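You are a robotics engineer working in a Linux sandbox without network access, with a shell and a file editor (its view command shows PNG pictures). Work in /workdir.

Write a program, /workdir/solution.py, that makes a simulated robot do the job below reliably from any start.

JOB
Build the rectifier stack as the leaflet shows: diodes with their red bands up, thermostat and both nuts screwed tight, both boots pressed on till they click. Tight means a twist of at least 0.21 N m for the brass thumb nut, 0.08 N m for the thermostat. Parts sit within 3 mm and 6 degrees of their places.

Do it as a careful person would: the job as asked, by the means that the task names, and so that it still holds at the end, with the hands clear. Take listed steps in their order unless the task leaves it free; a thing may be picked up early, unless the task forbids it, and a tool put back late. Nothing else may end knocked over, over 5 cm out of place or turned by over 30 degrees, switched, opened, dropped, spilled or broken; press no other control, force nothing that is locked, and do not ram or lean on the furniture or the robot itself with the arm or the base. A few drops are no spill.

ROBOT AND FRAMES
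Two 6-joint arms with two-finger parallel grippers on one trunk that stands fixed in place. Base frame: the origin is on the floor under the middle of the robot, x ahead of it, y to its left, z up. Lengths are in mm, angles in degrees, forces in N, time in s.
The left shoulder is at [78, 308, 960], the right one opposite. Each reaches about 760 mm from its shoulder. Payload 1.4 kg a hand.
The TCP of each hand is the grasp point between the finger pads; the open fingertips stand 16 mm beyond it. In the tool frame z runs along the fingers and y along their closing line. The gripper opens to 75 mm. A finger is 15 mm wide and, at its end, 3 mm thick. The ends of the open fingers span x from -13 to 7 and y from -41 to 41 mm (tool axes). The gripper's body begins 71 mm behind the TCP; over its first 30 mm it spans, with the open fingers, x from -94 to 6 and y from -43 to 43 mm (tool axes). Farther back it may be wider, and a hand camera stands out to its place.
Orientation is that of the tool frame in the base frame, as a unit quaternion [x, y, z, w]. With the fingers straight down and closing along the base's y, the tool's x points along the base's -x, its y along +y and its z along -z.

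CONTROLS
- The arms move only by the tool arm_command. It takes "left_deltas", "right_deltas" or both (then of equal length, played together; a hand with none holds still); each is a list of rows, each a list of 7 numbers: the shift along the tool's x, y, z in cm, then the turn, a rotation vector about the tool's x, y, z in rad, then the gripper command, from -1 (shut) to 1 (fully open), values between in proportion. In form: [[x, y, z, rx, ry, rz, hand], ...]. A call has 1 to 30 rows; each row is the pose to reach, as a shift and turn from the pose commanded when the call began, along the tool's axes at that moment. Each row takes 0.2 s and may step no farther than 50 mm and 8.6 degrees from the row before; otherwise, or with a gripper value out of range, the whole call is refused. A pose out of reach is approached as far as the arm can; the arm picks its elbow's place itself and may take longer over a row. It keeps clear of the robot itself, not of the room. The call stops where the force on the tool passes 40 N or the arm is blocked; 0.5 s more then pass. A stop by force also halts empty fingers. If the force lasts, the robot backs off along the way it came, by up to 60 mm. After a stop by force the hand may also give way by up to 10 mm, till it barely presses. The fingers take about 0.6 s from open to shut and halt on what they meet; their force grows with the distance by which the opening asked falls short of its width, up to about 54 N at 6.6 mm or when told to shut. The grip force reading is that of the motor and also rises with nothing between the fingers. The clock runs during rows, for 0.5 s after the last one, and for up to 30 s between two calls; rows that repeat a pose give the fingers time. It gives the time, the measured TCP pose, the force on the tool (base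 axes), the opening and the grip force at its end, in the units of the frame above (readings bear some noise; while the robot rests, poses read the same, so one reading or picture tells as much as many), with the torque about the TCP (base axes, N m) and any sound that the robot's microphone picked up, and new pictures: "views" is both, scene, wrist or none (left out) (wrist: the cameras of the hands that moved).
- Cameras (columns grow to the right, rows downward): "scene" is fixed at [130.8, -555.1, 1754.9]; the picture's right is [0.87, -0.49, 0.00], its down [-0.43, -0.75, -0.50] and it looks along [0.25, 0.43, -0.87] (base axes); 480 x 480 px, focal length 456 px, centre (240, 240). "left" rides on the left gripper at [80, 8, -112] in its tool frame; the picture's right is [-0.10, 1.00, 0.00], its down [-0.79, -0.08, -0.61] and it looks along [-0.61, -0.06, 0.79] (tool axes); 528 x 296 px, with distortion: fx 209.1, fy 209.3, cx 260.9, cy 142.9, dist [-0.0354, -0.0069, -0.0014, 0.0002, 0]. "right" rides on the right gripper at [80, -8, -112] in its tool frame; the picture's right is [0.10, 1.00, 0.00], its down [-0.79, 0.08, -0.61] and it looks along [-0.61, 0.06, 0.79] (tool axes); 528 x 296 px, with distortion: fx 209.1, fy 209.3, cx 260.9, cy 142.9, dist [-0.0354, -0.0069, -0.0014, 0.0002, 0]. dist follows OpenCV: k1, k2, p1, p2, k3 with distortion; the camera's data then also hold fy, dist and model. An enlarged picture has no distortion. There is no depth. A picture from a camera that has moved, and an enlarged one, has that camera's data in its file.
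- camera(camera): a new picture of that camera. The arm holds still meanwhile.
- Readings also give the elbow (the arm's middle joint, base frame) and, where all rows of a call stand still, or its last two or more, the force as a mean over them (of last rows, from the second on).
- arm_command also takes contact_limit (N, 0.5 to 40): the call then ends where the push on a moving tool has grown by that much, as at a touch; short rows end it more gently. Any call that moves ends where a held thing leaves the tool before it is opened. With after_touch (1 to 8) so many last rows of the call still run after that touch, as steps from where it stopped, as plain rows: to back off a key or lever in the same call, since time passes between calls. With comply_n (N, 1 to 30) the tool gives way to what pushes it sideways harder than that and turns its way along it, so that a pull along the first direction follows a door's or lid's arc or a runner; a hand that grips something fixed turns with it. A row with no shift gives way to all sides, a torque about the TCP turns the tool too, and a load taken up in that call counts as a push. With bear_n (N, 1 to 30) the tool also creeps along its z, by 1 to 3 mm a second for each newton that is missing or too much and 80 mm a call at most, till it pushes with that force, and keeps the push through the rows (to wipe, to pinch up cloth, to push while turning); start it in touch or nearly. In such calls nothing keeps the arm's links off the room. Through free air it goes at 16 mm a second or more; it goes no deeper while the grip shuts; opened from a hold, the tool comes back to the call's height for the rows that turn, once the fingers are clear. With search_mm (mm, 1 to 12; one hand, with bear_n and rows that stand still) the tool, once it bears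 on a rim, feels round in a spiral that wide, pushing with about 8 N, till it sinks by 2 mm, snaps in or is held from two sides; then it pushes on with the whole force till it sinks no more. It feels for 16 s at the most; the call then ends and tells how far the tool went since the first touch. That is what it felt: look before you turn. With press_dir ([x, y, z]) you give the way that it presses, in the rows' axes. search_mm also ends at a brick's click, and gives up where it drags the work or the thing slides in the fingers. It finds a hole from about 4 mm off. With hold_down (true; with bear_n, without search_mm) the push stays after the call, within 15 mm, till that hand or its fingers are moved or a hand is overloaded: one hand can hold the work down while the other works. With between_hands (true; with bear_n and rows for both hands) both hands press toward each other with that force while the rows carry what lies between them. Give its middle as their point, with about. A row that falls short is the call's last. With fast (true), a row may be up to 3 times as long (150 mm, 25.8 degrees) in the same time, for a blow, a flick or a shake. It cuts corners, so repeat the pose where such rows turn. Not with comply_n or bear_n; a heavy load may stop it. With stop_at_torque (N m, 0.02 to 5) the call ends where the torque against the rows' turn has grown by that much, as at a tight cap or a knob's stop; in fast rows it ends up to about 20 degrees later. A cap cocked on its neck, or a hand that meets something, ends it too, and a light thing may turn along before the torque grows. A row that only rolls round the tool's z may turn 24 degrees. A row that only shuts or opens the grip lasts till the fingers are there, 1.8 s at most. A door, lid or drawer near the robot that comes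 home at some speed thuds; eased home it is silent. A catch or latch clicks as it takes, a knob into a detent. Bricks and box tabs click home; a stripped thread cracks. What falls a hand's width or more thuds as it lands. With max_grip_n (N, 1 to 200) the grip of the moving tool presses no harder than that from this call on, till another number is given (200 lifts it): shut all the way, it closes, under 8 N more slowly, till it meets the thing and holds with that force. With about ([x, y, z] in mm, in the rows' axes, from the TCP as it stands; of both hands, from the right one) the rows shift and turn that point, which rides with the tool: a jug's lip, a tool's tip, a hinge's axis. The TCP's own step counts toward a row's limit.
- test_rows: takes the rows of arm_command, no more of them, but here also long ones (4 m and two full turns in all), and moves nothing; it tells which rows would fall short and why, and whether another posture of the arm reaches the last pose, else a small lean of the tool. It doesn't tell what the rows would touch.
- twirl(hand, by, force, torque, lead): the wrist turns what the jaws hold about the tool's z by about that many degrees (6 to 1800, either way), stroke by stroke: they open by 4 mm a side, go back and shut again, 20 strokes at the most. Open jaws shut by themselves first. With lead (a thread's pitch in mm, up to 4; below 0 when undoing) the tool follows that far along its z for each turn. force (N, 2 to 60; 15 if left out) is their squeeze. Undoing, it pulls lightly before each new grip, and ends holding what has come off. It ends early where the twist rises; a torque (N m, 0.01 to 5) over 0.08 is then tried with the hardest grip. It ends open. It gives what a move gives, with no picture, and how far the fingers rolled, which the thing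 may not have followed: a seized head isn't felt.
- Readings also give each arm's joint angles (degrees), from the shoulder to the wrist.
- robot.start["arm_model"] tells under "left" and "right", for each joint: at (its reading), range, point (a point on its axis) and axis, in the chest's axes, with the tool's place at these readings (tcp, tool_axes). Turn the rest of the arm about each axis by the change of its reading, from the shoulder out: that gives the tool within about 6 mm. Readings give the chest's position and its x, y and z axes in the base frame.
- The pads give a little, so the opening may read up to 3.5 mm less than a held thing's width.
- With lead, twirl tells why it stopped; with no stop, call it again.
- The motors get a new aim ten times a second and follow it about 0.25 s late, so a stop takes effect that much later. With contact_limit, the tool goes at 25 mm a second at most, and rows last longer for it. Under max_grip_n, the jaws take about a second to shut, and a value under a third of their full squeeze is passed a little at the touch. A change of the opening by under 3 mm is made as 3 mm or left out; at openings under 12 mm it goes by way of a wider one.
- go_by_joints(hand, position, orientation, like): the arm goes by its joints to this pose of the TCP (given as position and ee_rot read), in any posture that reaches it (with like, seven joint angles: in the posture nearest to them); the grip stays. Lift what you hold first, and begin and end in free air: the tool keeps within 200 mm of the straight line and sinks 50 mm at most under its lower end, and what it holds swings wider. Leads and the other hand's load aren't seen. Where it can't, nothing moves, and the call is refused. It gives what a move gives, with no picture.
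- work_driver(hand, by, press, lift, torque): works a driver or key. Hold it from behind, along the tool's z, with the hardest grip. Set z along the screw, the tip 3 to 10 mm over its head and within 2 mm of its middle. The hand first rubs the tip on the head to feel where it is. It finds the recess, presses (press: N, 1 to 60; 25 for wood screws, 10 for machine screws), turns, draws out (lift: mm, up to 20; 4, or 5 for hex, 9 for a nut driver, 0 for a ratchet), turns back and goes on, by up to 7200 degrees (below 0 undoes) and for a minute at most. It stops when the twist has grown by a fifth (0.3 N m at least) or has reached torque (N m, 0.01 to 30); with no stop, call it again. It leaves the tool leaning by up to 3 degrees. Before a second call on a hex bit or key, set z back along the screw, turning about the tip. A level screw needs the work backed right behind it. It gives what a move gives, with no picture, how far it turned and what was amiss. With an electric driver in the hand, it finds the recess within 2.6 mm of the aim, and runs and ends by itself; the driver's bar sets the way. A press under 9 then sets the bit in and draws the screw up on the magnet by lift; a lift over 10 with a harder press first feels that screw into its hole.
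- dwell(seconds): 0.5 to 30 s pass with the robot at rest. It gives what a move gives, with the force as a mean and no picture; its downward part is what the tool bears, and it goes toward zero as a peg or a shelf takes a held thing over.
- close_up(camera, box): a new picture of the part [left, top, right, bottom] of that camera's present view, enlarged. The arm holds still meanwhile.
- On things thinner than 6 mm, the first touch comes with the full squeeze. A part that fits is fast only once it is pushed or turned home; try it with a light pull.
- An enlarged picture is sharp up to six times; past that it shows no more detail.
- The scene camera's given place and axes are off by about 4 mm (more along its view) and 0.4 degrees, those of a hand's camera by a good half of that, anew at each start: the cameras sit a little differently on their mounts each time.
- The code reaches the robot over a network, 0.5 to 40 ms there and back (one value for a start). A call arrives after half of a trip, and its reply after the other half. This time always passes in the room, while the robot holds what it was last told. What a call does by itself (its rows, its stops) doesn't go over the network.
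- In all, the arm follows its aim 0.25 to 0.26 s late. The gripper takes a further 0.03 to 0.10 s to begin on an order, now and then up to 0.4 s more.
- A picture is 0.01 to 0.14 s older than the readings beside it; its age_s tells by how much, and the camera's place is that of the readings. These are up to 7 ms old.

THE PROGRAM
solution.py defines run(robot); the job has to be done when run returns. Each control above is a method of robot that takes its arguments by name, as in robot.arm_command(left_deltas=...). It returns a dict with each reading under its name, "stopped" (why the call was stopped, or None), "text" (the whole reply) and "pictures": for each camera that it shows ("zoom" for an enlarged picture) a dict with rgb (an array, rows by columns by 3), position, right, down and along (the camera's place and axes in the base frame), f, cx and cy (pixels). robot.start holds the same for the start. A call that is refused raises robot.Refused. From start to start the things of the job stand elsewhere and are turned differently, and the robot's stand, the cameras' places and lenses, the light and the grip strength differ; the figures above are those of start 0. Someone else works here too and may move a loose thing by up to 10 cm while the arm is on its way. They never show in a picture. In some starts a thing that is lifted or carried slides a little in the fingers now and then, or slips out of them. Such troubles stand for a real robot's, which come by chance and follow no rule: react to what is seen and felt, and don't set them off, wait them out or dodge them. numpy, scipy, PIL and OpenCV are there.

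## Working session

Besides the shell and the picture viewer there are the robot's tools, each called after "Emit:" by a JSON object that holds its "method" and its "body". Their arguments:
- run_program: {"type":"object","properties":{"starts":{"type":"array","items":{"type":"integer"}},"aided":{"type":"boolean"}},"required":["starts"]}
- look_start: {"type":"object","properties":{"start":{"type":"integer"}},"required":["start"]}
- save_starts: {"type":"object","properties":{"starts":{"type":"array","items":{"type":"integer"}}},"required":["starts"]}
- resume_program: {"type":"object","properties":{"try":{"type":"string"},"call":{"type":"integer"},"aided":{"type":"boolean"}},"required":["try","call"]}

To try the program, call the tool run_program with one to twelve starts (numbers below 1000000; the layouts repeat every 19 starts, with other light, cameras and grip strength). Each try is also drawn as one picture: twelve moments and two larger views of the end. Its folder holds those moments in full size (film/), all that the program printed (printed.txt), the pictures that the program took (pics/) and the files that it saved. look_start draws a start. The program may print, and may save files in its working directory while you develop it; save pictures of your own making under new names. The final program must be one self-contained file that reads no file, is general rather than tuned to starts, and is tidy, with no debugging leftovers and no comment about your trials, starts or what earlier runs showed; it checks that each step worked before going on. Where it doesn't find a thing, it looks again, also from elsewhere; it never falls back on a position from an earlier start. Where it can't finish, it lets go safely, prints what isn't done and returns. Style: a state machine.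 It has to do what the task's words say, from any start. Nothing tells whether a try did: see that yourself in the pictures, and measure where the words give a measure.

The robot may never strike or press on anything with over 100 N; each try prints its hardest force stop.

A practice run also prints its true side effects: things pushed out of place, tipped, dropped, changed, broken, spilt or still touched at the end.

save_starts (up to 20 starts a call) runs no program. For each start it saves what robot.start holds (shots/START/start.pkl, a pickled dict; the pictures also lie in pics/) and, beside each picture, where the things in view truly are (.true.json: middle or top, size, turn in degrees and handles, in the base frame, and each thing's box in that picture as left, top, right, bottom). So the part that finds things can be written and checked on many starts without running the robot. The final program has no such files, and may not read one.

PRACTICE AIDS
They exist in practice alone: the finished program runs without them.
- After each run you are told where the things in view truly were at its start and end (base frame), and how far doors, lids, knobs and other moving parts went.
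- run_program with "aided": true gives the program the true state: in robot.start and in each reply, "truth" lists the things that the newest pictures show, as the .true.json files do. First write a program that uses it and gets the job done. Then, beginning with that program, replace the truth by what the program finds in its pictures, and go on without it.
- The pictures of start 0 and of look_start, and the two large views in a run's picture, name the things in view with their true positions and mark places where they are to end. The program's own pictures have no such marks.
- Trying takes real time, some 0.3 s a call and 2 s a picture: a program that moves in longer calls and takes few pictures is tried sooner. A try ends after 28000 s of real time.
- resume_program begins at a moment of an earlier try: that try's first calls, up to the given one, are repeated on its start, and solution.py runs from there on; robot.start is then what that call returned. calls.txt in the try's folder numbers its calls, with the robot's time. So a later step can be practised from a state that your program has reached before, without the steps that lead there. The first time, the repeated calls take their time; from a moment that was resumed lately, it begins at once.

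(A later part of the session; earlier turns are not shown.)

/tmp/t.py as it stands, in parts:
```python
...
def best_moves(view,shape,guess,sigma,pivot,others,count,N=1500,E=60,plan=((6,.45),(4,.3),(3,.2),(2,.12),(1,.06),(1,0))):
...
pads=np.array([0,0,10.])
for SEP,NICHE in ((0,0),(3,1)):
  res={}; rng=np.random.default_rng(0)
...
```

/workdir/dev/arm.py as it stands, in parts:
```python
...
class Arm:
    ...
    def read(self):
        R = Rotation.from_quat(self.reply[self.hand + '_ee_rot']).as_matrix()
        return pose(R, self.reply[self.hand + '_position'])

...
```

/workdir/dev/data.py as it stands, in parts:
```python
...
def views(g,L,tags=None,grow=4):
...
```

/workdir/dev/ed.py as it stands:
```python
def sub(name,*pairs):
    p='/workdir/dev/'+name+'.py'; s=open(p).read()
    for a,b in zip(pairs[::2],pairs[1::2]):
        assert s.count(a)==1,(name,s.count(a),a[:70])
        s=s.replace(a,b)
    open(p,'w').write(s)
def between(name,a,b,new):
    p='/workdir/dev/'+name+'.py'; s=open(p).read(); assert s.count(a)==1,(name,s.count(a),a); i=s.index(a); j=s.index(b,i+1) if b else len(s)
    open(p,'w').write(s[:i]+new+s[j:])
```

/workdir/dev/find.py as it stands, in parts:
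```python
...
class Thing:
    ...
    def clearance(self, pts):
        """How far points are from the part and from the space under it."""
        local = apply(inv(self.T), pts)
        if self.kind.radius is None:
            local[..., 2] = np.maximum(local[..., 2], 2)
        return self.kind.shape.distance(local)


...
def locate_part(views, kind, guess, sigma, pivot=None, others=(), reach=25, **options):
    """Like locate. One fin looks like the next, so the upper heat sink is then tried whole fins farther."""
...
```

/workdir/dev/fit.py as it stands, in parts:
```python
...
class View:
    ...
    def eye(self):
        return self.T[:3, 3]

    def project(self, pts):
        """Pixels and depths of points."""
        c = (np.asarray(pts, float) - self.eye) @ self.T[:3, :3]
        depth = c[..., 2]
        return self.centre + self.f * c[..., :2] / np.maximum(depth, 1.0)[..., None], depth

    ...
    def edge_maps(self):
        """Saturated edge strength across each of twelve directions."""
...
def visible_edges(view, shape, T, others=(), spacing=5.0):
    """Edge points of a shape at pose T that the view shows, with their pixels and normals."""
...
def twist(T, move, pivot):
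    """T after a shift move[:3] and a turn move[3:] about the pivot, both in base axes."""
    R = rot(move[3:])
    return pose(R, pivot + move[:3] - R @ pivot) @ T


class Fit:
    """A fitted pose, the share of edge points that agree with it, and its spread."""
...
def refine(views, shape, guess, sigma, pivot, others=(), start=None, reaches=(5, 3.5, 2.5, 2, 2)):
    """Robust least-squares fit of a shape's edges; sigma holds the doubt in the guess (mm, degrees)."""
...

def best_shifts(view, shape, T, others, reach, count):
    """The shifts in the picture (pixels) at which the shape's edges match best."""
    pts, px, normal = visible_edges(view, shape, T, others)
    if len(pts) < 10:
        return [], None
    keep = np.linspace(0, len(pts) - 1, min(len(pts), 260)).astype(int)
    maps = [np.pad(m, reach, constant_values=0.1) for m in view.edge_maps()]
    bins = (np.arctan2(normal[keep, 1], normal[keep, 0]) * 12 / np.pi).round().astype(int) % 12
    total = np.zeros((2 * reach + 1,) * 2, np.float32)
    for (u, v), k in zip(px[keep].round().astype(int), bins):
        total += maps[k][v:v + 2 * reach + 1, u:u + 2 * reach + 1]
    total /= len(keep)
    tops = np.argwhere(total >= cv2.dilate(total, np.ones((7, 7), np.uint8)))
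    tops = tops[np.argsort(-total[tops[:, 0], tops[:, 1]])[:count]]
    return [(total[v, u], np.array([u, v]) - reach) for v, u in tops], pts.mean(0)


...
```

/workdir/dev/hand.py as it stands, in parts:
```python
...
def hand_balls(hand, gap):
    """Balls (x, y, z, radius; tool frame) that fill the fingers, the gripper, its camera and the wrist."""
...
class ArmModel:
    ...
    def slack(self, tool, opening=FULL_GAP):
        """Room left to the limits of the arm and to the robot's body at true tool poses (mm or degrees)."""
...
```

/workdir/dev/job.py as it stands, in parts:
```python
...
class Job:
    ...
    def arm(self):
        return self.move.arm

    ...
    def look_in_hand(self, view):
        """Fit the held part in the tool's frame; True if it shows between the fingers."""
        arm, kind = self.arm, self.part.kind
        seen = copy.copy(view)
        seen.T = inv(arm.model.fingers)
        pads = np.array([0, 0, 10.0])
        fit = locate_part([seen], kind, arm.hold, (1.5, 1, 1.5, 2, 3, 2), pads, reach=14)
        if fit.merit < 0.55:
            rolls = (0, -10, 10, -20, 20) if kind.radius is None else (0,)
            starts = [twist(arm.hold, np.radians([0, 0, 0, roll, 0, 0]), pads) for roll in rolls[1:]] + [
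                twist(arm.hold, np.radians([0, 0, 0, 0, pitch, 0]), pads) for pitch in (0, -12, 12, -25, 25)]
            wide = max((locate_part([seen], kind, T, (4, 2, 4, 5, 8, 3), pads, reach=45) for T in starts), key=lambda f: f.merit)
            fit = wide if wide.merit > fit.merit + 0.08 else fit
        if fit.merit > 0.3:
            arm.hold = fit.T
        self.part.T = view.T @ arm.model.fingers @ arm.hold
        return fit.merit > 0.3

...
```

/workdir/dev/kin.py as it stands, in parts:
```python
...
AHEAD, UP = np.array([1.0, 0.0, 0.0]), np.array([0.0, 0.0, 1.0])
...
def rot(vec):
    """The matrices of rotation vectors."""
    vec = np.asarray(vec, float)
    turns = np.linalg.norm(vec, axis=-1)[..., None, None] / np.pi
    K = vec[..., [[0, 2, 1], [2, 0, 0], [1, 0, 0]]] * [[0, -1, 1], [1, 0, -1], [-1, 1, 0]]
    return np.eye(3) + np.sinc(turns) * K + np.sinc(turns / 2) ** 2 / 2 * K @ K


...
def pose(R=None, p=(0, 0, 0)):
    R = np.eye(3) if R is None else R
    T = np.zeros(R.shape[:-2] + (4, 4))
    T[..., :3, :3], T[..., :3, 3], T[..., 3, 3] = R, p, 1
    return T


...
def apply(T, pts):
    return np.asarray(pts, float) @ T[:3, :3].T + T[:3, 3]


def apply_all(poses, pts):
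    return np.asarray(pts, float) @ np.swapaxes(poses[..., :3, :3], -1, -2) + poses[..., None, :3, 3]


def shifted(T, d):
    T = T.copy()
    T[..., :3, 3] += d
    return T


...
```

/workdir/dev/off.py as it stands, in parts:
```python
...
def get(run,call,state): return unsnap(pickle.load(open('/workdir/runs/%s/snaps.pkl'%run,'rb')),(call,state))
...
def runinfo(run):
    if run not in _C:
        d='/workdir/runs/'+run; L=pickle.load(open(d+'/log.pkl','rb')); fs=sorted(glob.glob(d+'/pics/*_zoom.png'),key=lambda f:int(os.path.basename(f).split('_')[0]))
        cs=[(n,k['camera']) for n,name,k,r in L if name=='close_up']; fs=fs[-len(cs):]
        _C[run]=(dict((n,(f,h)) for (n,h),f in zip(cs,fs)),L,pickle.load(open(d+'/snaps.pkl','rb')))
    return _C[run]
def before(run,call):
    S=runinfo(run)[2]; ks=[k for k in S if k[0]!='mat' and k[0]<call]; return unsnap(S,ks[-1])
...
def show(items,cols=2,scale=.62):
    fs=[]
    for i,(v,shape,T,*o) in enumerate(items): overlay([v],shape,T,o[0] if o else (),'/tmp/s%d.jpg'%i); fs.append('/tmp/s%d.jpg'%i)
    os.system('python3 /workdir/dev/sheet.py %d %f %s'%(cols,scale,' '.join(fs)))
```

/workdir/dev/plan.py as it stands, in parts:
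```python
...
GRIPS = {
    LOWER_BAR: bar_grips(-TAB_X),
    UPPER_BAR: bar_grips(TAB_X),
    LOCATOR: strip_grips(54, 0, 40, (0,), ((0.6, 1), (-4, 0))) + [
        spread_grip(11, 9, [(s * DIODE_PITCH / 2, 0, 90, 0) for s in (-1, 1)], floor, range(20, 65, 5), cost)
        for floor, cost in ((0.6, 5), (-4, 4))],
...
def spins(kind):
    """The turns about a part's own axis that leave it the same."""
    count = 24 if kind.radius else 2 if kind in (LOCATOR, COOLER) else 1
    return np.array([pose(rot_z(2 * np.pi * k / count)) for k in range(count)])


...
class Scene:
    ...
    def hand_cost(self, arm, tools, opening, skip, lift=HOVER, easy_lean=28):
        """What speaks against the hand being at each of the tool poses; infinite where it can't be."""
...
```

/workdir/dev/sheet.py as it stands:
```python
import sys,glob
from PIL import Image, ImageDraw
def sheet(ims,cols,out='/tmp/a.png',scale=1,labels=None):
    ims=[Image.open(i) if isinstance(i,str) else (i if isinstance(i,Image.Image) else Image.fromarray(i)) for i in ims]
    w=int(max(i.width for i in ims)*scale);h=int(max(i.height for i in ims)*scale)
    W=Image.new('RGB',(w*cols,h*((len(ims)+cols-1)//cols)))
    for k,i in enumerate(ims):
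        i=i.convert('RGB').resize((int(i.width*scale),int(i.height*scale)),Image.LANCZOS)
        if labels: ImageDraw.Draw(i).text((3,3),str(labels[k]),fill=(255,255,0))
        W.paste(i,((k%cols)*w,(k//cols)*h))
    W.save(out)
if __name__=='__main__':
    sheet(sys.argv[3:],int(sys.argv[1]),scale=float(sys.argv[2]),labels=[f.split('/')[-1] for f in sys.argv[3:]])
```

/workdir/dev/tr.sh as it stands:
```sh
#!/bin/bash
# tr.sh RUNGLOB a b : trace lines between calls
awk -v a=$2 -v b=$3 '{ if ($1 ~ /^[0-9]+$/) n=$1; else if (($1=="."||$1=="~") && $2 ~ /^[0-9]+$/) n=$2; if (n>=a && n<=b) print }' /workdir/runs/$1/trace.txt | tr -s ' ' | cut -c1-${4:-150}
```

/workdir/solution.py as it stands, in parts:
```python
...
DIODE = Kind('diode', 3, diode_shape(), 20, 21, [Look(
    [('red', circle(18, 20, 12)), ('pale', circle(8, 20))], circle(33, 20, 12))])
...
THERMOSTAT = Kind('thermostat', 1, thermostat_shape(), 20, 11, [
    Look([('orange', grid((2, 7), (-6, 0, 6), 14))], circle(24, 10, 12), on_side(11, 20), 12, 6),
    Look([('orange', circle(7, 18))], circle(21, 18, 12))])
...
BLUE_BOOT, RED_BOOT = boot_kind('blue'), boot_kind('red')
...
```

```bash
cd /workdir/dev; python3 - <<'E'
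s=open('/tmp/t.py').read()
s=s[:s.index('for SEP,NICHE')]+'''
SEP,NICHE=0,0; rng=np.random.default_rng(0); items=[]
for v,kind,true in V:
    if kind not in (THERMOSTAT,DIODE,BLUE_BOOT,RED_BOOT): continue
    for i in range(4):
        a=rng.uniform(0,6.28); mv=np.r_[5*np.cos(a),rng.normal()*.5,5*np.sin(a),np.radians(rng.normal(size=3)*(1.5,6,1))]
        g=twist(true,mv,pads); t=time.time(); sg=(4,1,4,2.5,7,1.5)
        f=max([refine([v],kind.shape,g,sg,pads,(),s,(4,3,2.5,2,2)) for s in best_moves(v,kind.shape,g,sg,pads,(),3)+[None]],key=lambda f:f.merit)
        c=[(0,0,0),(0,0,kind.height)]; e=apply(f.T,c)-apply(true,c)
        if np.abs(e).max()>1.2: print(kind.name,e.round(1).tolist(),'%.2f'%f.share,'%.2f'%refine([v],kind.shape,true,sg,pads).share); items+=[(v,kind.shape,true),(v,kind.shape,f.T)]; break
show(items[:16],4,.45)
'''
open('/tmp/t2.py','w').write(s)
E
python3 /tmp/t2.py
```

```text
thermostat [[2.6, -0.4, -7.0], [3.4, -0.3, -6.3]] 0.54 0.73
diode [[-2.1, -0.3, 2.5], [-2.0, 0.0, 2.4]] 0.66 0.73
thermostat [[1.2, 0.2, -2.3], [1.7, -0.2, -3.3]] 0.61 0.68
blue boot [[-0.4, 0.0, -0.4], [0.5, 0.2, -1.6]] 0.59 0.76
blue boot [[2.5, -0.0, -2.8], [1.4, 1.1, -1.0]] 0.75 0.81
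red boot [[2.1, -0.3, -3.1], [2.7, -0.1, -4.4]] 0.72 0.66
thermostat [[1.2, 1.0, 1.6], [-0.3, -0.0, 0.5]] 0.73 0.84
diode [[-1.2, -0.2, 1.4], [-1.7, -0.4, 1.5]] 0.72 0.73
```

View /tmp/a.png

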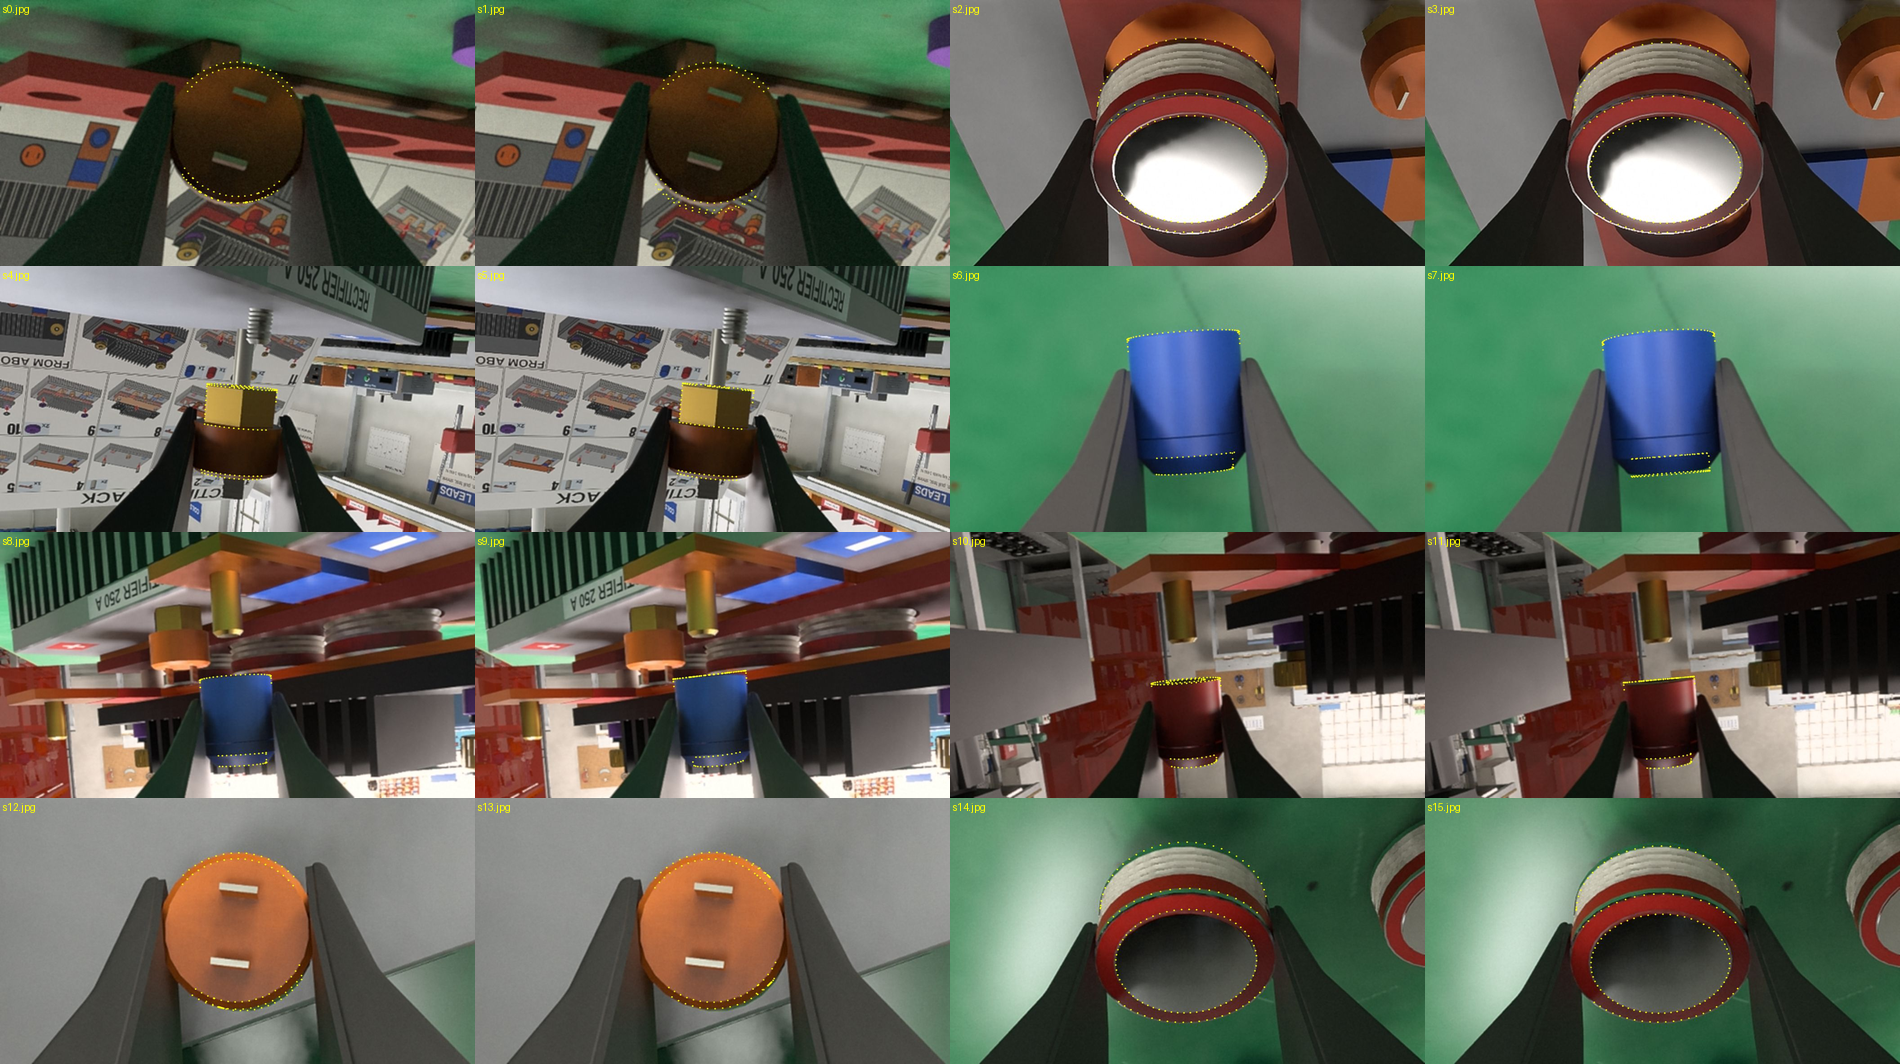

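```bash
cd /workdir/dev; cat > /tmp/e.py <<'E'
exec(open('/workdir/dev/ed.py').read())
between('fit','def best_shifts','','''def edge_sample(view, shape, T, others, count):
    """Some of the edge points that show: their places, their pixels, and the edge map for each."""
    pts, px, normal = visible_edges(view, shape, T, others)
    keep = np.linspace(0, len(pts) - 1, min(len(pts), count)).astype(int)
    return pts[keep], px[keep], (np.arctan2(normal[keep, 1], normal[keep, 0]) * 12 / np.pi).round().astype(int) % 12


def best_shifts(view, shape, T, others, reach, count):
    """The shifts in the picture (pixels) at which the shape's edges match best."""
    pts, px, bins = edge_sample(view, shape, T, others, 260)
    if len(pts) < 10:
        return [], None
    maps = [np.pad(m, reach, constant_values=0.1) for m in view.edge_maps()]
    total = np.zeros((2 * reach + 1,) * 2, np.float32)
    for (u, v), k in zip(px.round().astype(int), bins):
        total += maps[k][v:v + 2 * reach + 1, u:u + 2 * reach + 1]
    total /= len(pts)
    tops = np.argwhere(total >= cv2.dilate(total, np.ones((7, 7), np.uint8)))
    tops = tops[np.argsort(-total[tops[:, 0], tops[:, 1]])[:count]]
    return [(total[v, u], np.array([u, v]) - reach) for v, u in tops], pts.mean(0)


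def best_moves(view, shape, guess, sigma, pivot, others, count):
    """The shifts and turns at which the shape's edges match best, bred from random ones on ever sharper maps."""
    pts, _, bins = edge_sample(view, shape, guess, others, 140)
    if len(pts) < 10:
        return []
    scale, rng = np.asarray(sigma, float) * np.repeat([1, np.pi / 180], 3), np.random.default_rng(0)
    elite = np.zeros((60, 6))
    for spread, blur in ((1, 7), (0.45, 5), (0.3, 3), (0.2, 3), (0.12, 1), (0.06, 1)):
        draws = np.r_[elite, np.repeat(elite, 30, 0) + spread * rng.normal(size=(1800, 6))]
        maps = np.array([cv2.GaussianBlur(cv2.dilate(m, np.ones((blur, blur))), (0, 0), blur / 2.3) for m in view.edge_maps()])
        maps = np.pad(maps, ((0, 0), (1, 1), (1, 1)), constant_values=0.15)
        moves = draws * scale
        px = view.project(apply_all(pose(rot(moves[:, 3:]), pivot + moves[:, :3]), pts - pivot))[0].round().astype(int) + 1
        score = maps[bins, px[..., 1].clip(0, view.height + 1), px[..., 0].clip(0, view.width + 1)].mean(1)
        elite = draws[np.argsort(0.004 * (draws ** 2).sum(1) - score)[:60]]
    unlike = np.tril(np.linalg.norm(elite[:, None] - elite, axis=2) < 0.5, -1).sum(1) == 0
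    return list(elite[unlike][:count] * scale)


def locate(views, shape, guess, sigma, pivot=None, others=(), reach=25, turns=(0,), tries=3, bred=0):
    """Search `reach` pixels around the guess, at each of the turns about the vertical, and by `bred` free moves; then refine."""
    view = views[0]
    pivot = guess[:3, 3] if pivot is None else pivot
    doubt = np.diag((np.asarray(sigma, float) * np.repeat([1, np.pi / 180], 3)) ** 2)
    starts = []
    for turn in np.radians(turns):
        base = np.r_[np.cross(turn * UP, pivot - guess[:3, 3]), turn * UP]
        shifts, middle = best_shifts(view, shape, twist(guess, base, pivot), others, int(reach), tries)
        for score, shift in shifts:
            at = view.project(middle)[0]
            basis = np.r_[np.eye(3), np.cross(np.eye(3), middle - pivot)]
            J = ((view.project(middle + 0.01 * basis)[0] - at) / 0.01).T
            starts.append((score, base + doubt @ J.T @ np.linalg.solve(J @ doubt @ J.T + 0.01 * np.eye(2), shift)))
    starts = [s for _, s in sorted(starts, key=lambda s: -s[0])[:tries]] + [np.zeros(6)]
    fits = [refine(views, shape, guess, sigma, pivot, others, s, (8, 6, 4, 3, 2.5, 2, 2)) for s in starts]
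    if bred:
        fits += [refine(views, shape, guess, sigma, pivot, others, s) for s in best_moves(view, shape, guess, sigma, pivot, others, bred)]
    return max(fits, key=lambda f: f.merit)
''')
between('job','''        pads = np.array([0, 0, 10.0])
''','''        if fit.merit > 0.3:
            arm.hold''','''        pads, fit = np.array([0, 0, 10.0]), None
        for sigma, gain in (((1.5, 1, 1.5, 2, 3, 2), 0), ((4, 1.5, 4, 3, 8, 2), 0.06), ((7, 2, 7, 10, 16, 3), 0.08)):
            if fit is None or fit.merit < 0.92 - 5 * gain + 0.15 * (gain < 0.07):
                wider = locate_part([seen], kind, arm.hold, sigma, pads, reach=14, tries=2, bred=3)
                fit = wider if fit is None or wider.merit > fit.merit + gain else fit
''')
sub('job','''        pads, fit = np.array([0, 0, 10.0]), None
        for sigma, gain in (((1.5, 1, 1.5, 2, 3, 2), 0), ((4, 1.5, 4, 3, 8, 2), 0.06), ((7, 2, 7, 10, 16, 3), 0.08)):
            if fit is None or fit.merit < 0.92 - 5 * gain + 0.15 * (gain < 0.07):
                wider = locate_part([seen], kind, arm.hold, sigma, pads, reach=14, tries=2, bred=3)
                fit = wider if fit is None or wider.merit > fit.merit + gain else fit
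''','''        fit = Fit(arm.hold)
        for sigma, enough in (((1.5, 1, 1.5, 2, 3, 2), 0.78), ((4, 1.5, 4, 3, 8, 2), 0.55), ((7, 2, 7, 10, 16, 3), 0)):
            wider = locate_part([seen], kind, arm.hold, sigma, np.array([0, 0, 10.0]), reach=14, tries=2, bred=3)
            fit = wider if wider.merit > fit.merit + 0.06 else fit
            if fit.merit > enough:
                break
''')
E
python3 /tmp/e.py; grep -n "def apply_all" -A4 kin.py; grep -n "def rot(" -A5 kin.py; grep -n "def pose(" -A10 kin.py; python3 t_hand.py
```

```text
62:def apply_all(poses, pts):
63-    return np.asarray(pts, float) @ np.swapaxes(poses[..., :3, :3], -1, -2) + poses[..., None, :3, 3]
64-
65-
66-def shifted(T, d):
20:def rot(vec):
21-    """The matrices of rotation vectors."""
22-    vec = np.asarray(vec, float)
23-    turns = np.linalg.norm(vec, axis=-1)[..., None, None] / np.pi
24-    K = vec[..., [[0, 2, 1], [2, 0, 0], [1, 0, 0]]] * [[0, -1, 1], [1, 0, -1], [-1, 1, 0]]
25-    return np.eye(3) + np.sinc(turns) * K + np.sinc(turns / 2) ** 2 / 2 * K @ K
47:def pose(R=None, p=(0, 0, 0)):
48-    R = np.eye(3) if R is None else R
49-    T = np.zeros(R.shape[:-2] + (4, 4))
50-    T[..., :3, :3], T[..., :3, 3], T[..., 3, 3] = R, p, 1
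51-    return T
52-
53-
54-def inv(T):
55-    return pose(T[:3, :3].T, -T[:3, :3].T @ T[:3, 3])
56-
57-
thermostat 20 good 14 bad but ok 6 t 0.4 [1.9 3.1 3.2 3.9 4.5]
sleeve 24 good 22 bad but ok 2 t 0.4 [0.8 0.8 0.9 1.1 1.7]
lower bar 24 good 24 bad but ok 0 t 0.4 [0.2 0.2 0.2 0.3 0.3]
locator 24 good 24 bad but ok 0 t 0.3 [0.3 0.3 0.3 0.3 0.3]
diode 24 good 15 bad but ok 9 t 0.5 [1.8 1.8 2.5 2.7 2.7]
upper bar 24 good 24 bad but ok 0 t 0.5 [0.1 0.1 0.1 0.2 0.2]
upper heat sink 24 good 20 bad but ok 4 t 0.8 [ 0.   8.  32.6 39.2 39.6]
collar 24 good 24 bad but ok 0 t 0.5 [0.1 0.1 0.2 0.2 0.5]
washer 16 good 16 bad but ok 0 t 0.4 [0.6 0.6 0.6 0.6 0.9]
nut 8 good 8 bad but ok 0 t 0.4 [0.  0.1 0.1 0.1 0.3]
blue boot 8 good 5 bad but ok 3 t 0.5 [0.1 1.  1.7 1.8 2.7]
red boot 4 good 1 bad but ok 3 t 0.4 [0.1 4.2 4.5 4.5]
```

```bash
cd /workdir/runs; for d in 02[2-9]_* 03*; do n=$(grep -cE "slipped|did not come up|thud" $d/trace.txt 2>/dev/null); e=$(grep END $d/trace.txt 2>/dev/null| cut -d' ' -f2); echo -n "$d:$n/$e "; done; echo; grep -hE "slipped|did not come up|thud" 02[2-9]_*/trace.txt 03*/trace.txt | tr -s ' ' | cut -c1-40,90-200 | head -30; cd ../dev; ./tr.sh '033*79' 1199 1340 150 | grep -v "rise\|cpu\|grip \| hover\|look_" | awk '!/ screw / || /stopped/ || NR%6==0' | head -70
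```

```text
022_start2:/ 023_start2:/ 024_start2:/ 025_start8:/ 026_start2:0/746 026_start5:0/539 027_start5:/ 028_start5:/ 029_start57:0/321 029_start58:0/309 029_start60:1/1202 029_start62:1/540 031_start62:0/269 032_start1:/ 032_start2:/ 032_start3:/ 032_start7:/ 033_start77:0/875 033_start79:0/1398 033_start83:1/496 033_start84:0/1701 034_start77:0/454 035_start77:0/653 
 . 952 l grip z 749.4 lag [0.91 0.11 -1.0 heard: thud, thud|stops so far: 1, the hardest at 45 N
 TROUBLE the lower bar did not come up
 TROUBLE a part slipped out of the finge
 ~ 1199 verify 0.84/0.85 n62 d [0.48 0.59 -0.36] r [-0.27 0.21 0.00]
 CHECK 0.84 0.76 [-0.75 0.08 -0.36] -0.36 0.34
1199 CHOOSE_PART 
1199 PLAN nut
 move build right lean 19 w 28.8 cost 0.52 from [447 -265 731] r 388 to [457 58 824]
1199 INSPECT nut
1201 GRASP nut
 . 1202 r grasp z 752.0 lag [-0.48 -2.5 -3.3] [-0.70 0.10 0.20] F [0 0 1] tq 0.05 gap 42.6 
 . 1203 r grasp z 746.8 lag [-0.71 -2.7 -3.9] [-0.20 0.00 0.10] F [-1 0 2] tq 0.01 gap 42.6 
1205 CARRY nut
1207 ALIGN nut
1209 INSERT nut
 . 1211 r insert z 851.0 lag [-1.4 -1.3 -6.1] [-0.00 0.10 -0.10] F [2 2 1] tq -0.01 gap 27.9 
1211 LOWER nut
 . 1212 r lower z 848.9 lag [-0.40 -1.6 -5.7] [-0.00 0.10 -0.10] F [-4 -3 -1] tq -0.03 gap 27.9 
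1214 VERIFY nut
 ~ 1216 verify 0.55/0.56 n146 d [0.27 0.25 -2.1] r [0.39 -0.26 -0.00]
 ~ 1216 verify 0.57/0.58 n146 d [0.66 0.61 6.4] r [0.69 -0.36 0.00]
 ~ 1216 verify 0.58/0.58 n146 d [0.64 0.59 0.44] r [0.68 -0.34 -0.00]
 CHECK 0.55 0.85 [-0.38 0.08 6.9] -2.1 0.47
1216 SCREW nut
 . 1223 l screw z 843.1 lag [-1.6 -0.28 -0.10] [0.20 0.10 0.40] F [-7 4 0] tq 0.07 gap 27.6 
 . 1229 l screw z 843.2 lag [-1.3 0.42 0.00] [0.10 0.10 0.50] F [-6 2 0] tq 0.08 gap 27.6 
 . 1235 l screw z 843.3 lag [-1.3 0.42 0.10] [0.30 0.20 0.60] F [6 -5 2] tq 0.07 gap 27.6 
 . 1241 l screw z 844.5 lag [-1.1 0.42 1.3] [0.60 0.20 0.50] F [6 -4 1] tq 0.06 gap 27.6 
 . 1247 l screw z 844.1 lag [-1.3 0.62 0.90] [0.20 0.10 0.40] F [-6 3 0] tq -0.02 gap 27.6 
 . 1253 l screw z 843.4 lag [-1.9 -1.7 0.30] [-0.70 1.0 27.5] F [-2 2 0] tq -0.08 gap 27.9 stopped in row 18 (left hand): the torque grew by the amoun
 . anchor 1257 was [-0.42 -0.17 0.05] now [-0.10 -0.20 -0.30] 
1257 VERIFY nut
 ~ 1259 verify 0.67/0.68 n117 d [-0.15 0.03 -0.85] r [-0.45 0.30 -0.00]
 CHECK 0.67 0.85 [0.06 -0.14 -0.85] -0.85 0.55
1259 CHOOSE_PART 
1259 PLAN nut
 move build left lean 10 w 28.8 cost 0.20 from [289 539 728] r 330 to [351 -104 824]
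1259 INSPECT nut
1261 GRASP nut
 . 1262 l grasp z 754.2 lag [-1.6 -1.1 1.2] [0.50 -0.20 -0.20] F [0 -1 1] tq 0.00 gap 42.6 
 . 1263 l grasp z 748.0 lag [-0.41 -1.2 0.22] [0.10 0.00 -0.00] F [1 1 0] tq 0.00 gap 42.6 
1265 CARRY nut
1268 ALIGN nut
1270 INSERT nut
 . 1272 l insert z 853.1 lag [-0.31 0.15 -1.0] [0.10 0.10 -0.00] F [2 -3 0] tq 0.00 gap 27.9 
1272 LOWER nut
 . 1273 l lower z 851.1 lag [-0.22 0.31 -0.53] [0.10 0.10 -0.00] F [1 0 0] tq 0.01 gap 27.9 
1275 VERIFY nut
 ~ 1277 verify 0.57/0.58 n147 d [-0.05 0.58 -1.0] r [-0.30 0.16 -0.00]
 ~ 1277 verify 0.58/0.58 n147 d [-0.08 0.71 2.1] r [-0.20 0.24 -0.00]
 CHECK 0.57 0.85 [-0.41 -0.36 8.0] -1.0 0.34
1277 SCREW nut
 . 1282 r screw z 839.9 lag [-2.3 0.50 -4.5] [-0.10 0.20 0.40] F [1 0 1] tq -0.05 gap 42.9 
 . 1288 r screw z 838.3 lag [-1.1 1.5 -5.6] [-0.30 0.20 0.50] F [4 2 0] tq 0.05 gap 27.6 
 . 1294 r screw z 838.4 lag [-1.2 1.2 -5.5] [-0.10 -0.10 0.80] F [4 2 1] tq 0.08 gap 27.6 
 . 1300 r screw z 838.0 lag [-1.1 0.76 -5.8] [-0.40 -0.10 1.0] F [0 1 0] tq 0.11 gap 27.6 
 . 1302 r screw z 838.1 lag [-1.8 0.86 -5.7] [-0.40 0.50 13.0] F [1 2 1] tq -0.17 gap 27.6 stopped in row 19 (right hand): the torque grew by the amou
 . 1305 r screw z 844.9 lag [-2.2 -4.7 1.6] [-1.1 1.9 93.7] F [-1 0 0] tq -0.08 gap 27.6 stopped in row 9 (right hand): the torque grew by the amount 
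 . 1306 r screw z 844.7 lag [-2.1 -2.4 0.36] [-0.60 0.20 2.4] F [2 1 3] tq 0.20 gap 27.6 
 . 1308 r screw z 844.2 lag [1.1 -3.5 1.00] [-2.0 2.2 146.7] F [1 1 2] tq -0.05 gap 27.6 stopped in row 3 (right hand): the torque grew by the amount 
 . 1311 r screw z 844.3 lag [1.5 -4.0 1.1] [-1.8 2.1 147.9] F [-1 0 0] tq -0.08 gap 27.6 stopped in row 2 (right hand): the torque grew by the amount 
 . 1312 r screw z 844.2 lag [-0.08 -1.1 -0.57] [-0.40 0.20 2.4] F [-3 -2 0] tq 0.27 gap 27.6 
 . 1314 r screw z 844.2 lag [1.3 -3.1 1.00] [-1.8 1.9 147.1] F [0 1 1] tq -0.13 gap 27.6 stopped in row 2 (right hand): the torque grew by the amount 
 . 1317 r screw z 845.2 lag [1.5 -3.7 2.0] [-1.9 2.1 148.5] F [1 0 1] tq -0.06 gap 27.6 stopped in row 2 (right hand): the torque grew by the amount a
 . 1318 r screw z 845.0 lag [0.30 -1.8 0.23] [-0.20 -0.00 2.7] F [3 1 3] tq 0.20 gap 27.6 
 . 1320 r screw z 844.4 lag [1.5 -4.0 1.2] [-1.7 1.8 147.7] F [-1 1 2] tq -0.03 gap 27.6 stopped in row 2 (right hand): the torque grew by the amount 
 . 1323 r screw z 844.1 lag [1.9 -5.0 0.90] [-1.9 2.0 148.0] F [1 2 1] tq -0.12 gap 27.6 stopped in row 2 (right hand): the torque grew by the amount 
 . 1324 r screw z 844.2 lag [0.42 -2.3 -0.57] [-0.60 0.10 2.3] F [-2 -2 1] tq 0.26 gap 27.6 
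 . 1326 r screw z 844.6 lag [1.4 -4.3 1.4] [-1.7 1.8 145.7] F [-3 0 1] tq -0.08 gap 27.9 stopped in row 3 (right hand): the torque grew by the amount 
 . anchor 1330 was [0.45 -0.21 -1.6] now [0.00 0.10 -0.30] 
1330 VERIFY nut
 ~ 1332 verify 0.63/0.63 n145 d [0.09 -0.03 1.5] r [0.25 -0.10 -0.00]
 CHECK 0.63 0.85 [-0.02 0.09 1.5] 1.5 0.27
```

```bash
cd /workdir/dev; ./tr.sh '033*79' 1122 1142 150 | grep -v "rise\|cpu\|grip \| hover" | head -20; ./tr.sh '033*77' 652 712 150 | grep -v "rise\|cpu\|grip \| hover" | head -44; cat > /tmp/t.py <<'E'
exec(open('/workdir/dev/off.py').read())
def why(run,call):
    job=before(run,call+1); S=runinfo(run)[2]; job=get(run,call,'PLAN'); p=job.part; sc=job.scene; print(p.kind.name,p.T[:3].round(2).tolist())
    for arm in job.arms:
        for grip in GRIPS[p.kind]:
            tools=((p.T@spins(p.kind))[:,None]@grip.poses).reshape(-1,4,4); ok=(arm.model.slack(tools,grip.opening)>1)&(arm.model.slack(shifted(tools,38*UP),grip.opening)>1)
            if not ok.any(): continue
            balls=hand_balls(arm.hand,grip.opening); tips=balls[:,2]>0; room=sc.clearance(apply_all(tools[ok],balls[:,:3]),balls[:,3],[p])
            print(arm.hand,ok.sum(),'tips best',room[:,tips].min(1).max().round(2),'body',room[:,~tips].min(1).max().round(1),'cost',sc.hand_cost(arm,tools,grip.opening,[p]).min())
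why('033_start79',1126); why('033_start77',657); why('033_start77',571)
E
python3 /tmp/t.py
```

```text
1122 VERIFY collar
 ~ 1124 look_at_base 0.79/0.80 n100 d [1.3 -0.76 -0.74] r [0.11 0.24 -0.09]
 ~ 1124 verify 0.90/0.91 n63 d [0.14 -0.32 0.17] r [-0.14 -0.33 -0.00]
 CHECK 0.90 0.84 [0.19 0.30 0.17] 0.17 0.36
1124 CHOOSE_PART 
1124 PLAN collar
 move build right lean 15 w 28 cost 0.65 from [410 -479 732] r 392 to [352 -103 813]
1124 INSPECT collar
 ~ 1126 look_at 0.59/0.64 n134 d [0.10 0.01 -4.0] r [0.44 0.37 -0.13]
1126 PLAN collar
 move rake right lean 19 w 0 cost -7.8 from [410 -479 728] r 392 to [340 -439 728]
1126 INSPECT collar
1127 RAKE collar
 . 1128 r rake z 750.6 lag [0.35 -3.0 -1.1] [-0.30 0.30 -0.20] F [-1 1 8] tq -0.01 gap 0.00 
 . 1129 r rake z 750.5 lag [13.0 -8.8 1.5] [-2.0 -2.9 -0.10] F [3 -3 3] tq 0.02 gap 0.00 
 . 1130 r rake z 750.5 lag [19.8 -14.1 1.5] [-2.7 -4.3 -0.30] F [2 -1 6] tq 0.01 gap 0.00 
 . 1131 r rake z 750.8 lag [-0.75 -3.4 -0.95] [-0.80 0.60 -0.10] F [-3 0 8] tq 0.03 gap 0.00 
1133 SEARCH collar
 at [341 -442 730] 0.75
1138 PLAN collar
 ~ 652 look_at_base 0.77/0.78 n95 d [-1.7 1.7 -0.12] r [-0.17 0.01 0.38]
 ~ 652 verify 0.17/0.21 n75 d [-0.84 1.2 -1.5] r [0.04 -0.52 0.00]
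 ~ 652 verify 0.24/0.28 n119 d [-2.9 0.14 -3.6] r [-7.3 -2.8 0.00]
 CHECK 0.17 0.35 [1.4 -0.57 -1.5] -1.5 0.52
652 SEARCH washer
 at [479 11 728] 0.75
657 PLAN washer
 move rake right lean 19 w 0 cost -5.8 from [479 11 728] r 521 to [427 -19 728]
657 INSPECT washer
 ~ 659 look_at 0.65/0.66 n137 d [1.1 1.1 -1.3] r [-0.31 0.20 0.40]
659 RAKE washer
 . 660 r rake z 748.4 lag [4.1 -4.7 1.8] [-0.30 -0.20 -0.30] F [-1 -2 5] tq -0.03 gap 0.00 
 . 661 r rake z 747.7 lag [17.1 5.3 4.5] [2.0 -3.3 -0.30] F [-3 -3 8] tq 0.00 gap 0.00 
 . 662 r rake z 747.8 lag [24.2 9.1 4.9] [2.8 -4.5 0.10] F [4 2 6] tq 0.00 gap 0.00 
 . 663 r rake z 748.2 lag [5.3 -4.9 1.6] [-0.80 -0.60 -0.10] F [0 0 10] tq -0.02 gap 0.00 
665 SEARCH washer
 at [431 -19 731] 0.57
670 PLAN washer
 move build left lean 10 w 24 cost 0.68 from [431 -19 731] r 489 to [412 68 821]
670 INSPECT washer
 ~ 674 look_at 0.59/0.64 n136 d [0.36 -2.4 -4.0] r [0.43 -0.05 -1.2]
674 PLAN washer
 move rake right lean 19 w 0 cost -5.9 from [431 -21 727] r 464 to [351 -21 727]
674 INSPECT washer
 ~ 678 look_at 0.69/0.70 n137 d [2.0 2.2 1.2] r [-0.78 -0.71 2.0]
678 RAKE washer
 . 679 r rake z 748.6 lag [3.4 -4.6 1.0] [-0.00 -0.10 -0.00] F [-3 -2 7] tq -0.01 gap 0.00 
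 . 680 r rake z 748.0 lag [19.2 8.7 3.9] [2.7 -3.7 0.10] F [4 3 6] tq 0.03 gap 0.00 
 . 681 r rake z 748.5 lag [25.3 6.0 4.1] [1.5 -5.1 -0.30] F [5 1 7] tq 0.03 gap 0.00 
 . 682 r rake z 748.2 lag [8.3 -10.8 0.42] [-2.4 -1.5 -0.50] F [-2 -4 11] tq -0.06 gap 0.00 
684 SEARCH washer
 at [361 -27 730] 0.66
689 PLAN washer
 move build left lean 11 w 24 cost 0.69 from [361 -27 730] r 444 to [412 68 821]
689 INSPECT washer
 ~ 693 look_at 0.64/0.70 n129 d [-0.62 -1.6 -1.6] r [1.6 -2.7 -3.7]
693 PLAN washer
 move rake left lean 19 w 0 cost -7.5 from [360 -28 729] r 445 to [304 28 729]
693 INSPECT washer
 ~ 695 look_at 0.75/0.77 n137 d [0.93 2.0 0.07] r [0.06 1.6 4.1]
695 RAKE washer
 . 696 l rake z 750.0 lag [2.4 -0.97 1.6] [-0.20 -0.00 0.30] F [0 0 2] tq 0.02 gap 0.70 
 . 697 l rake z 747.0 lag [4.5 -4.2 1.9] [-1.2 -0.90 0.20] F [2 -3 2] tq 0.01 gap 0.50 
 . 698 l rake z 747.8 lag [6.2 -5.5 2.8] [-1.7 -1.0 0.10] F [2 -2 0] tq 0.00 gap 0.50 
collar [[1.0, 0.0, 0.01, 409.75], [0.0, 1.0, -0.0, -478.67], [-0.01, 0.0, 1.0, 727.66]]
right 237 tips best -0.93 body 12.0 cost inf
washer [[1.0, 0.0, 0.01, 478.88], [0.0, 1.0, -0.0, 11.38], [-0.01, 0.0, 1.0, 728.48]]
left 178 tips best -0.72 body 12.0 cost inf
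left 178 tips best -3.92 body 12.0 cost inf
right 153 tips best -0.72 body 12.0 cost inf
right 153 tips best -3.92 body 12.0 cost inf
washer [[1.0, 0.0, 0.0, 475.35], [-0.0, 1.0, 0.0, -327.65], [-0.0, -0.0, 1.0, 739.14]]
right 235 tips best 5.95 body 12.0 cost 2.400180064683175
right 235 tips best 2.76 body 12.0 cost 2.405338793834735
```

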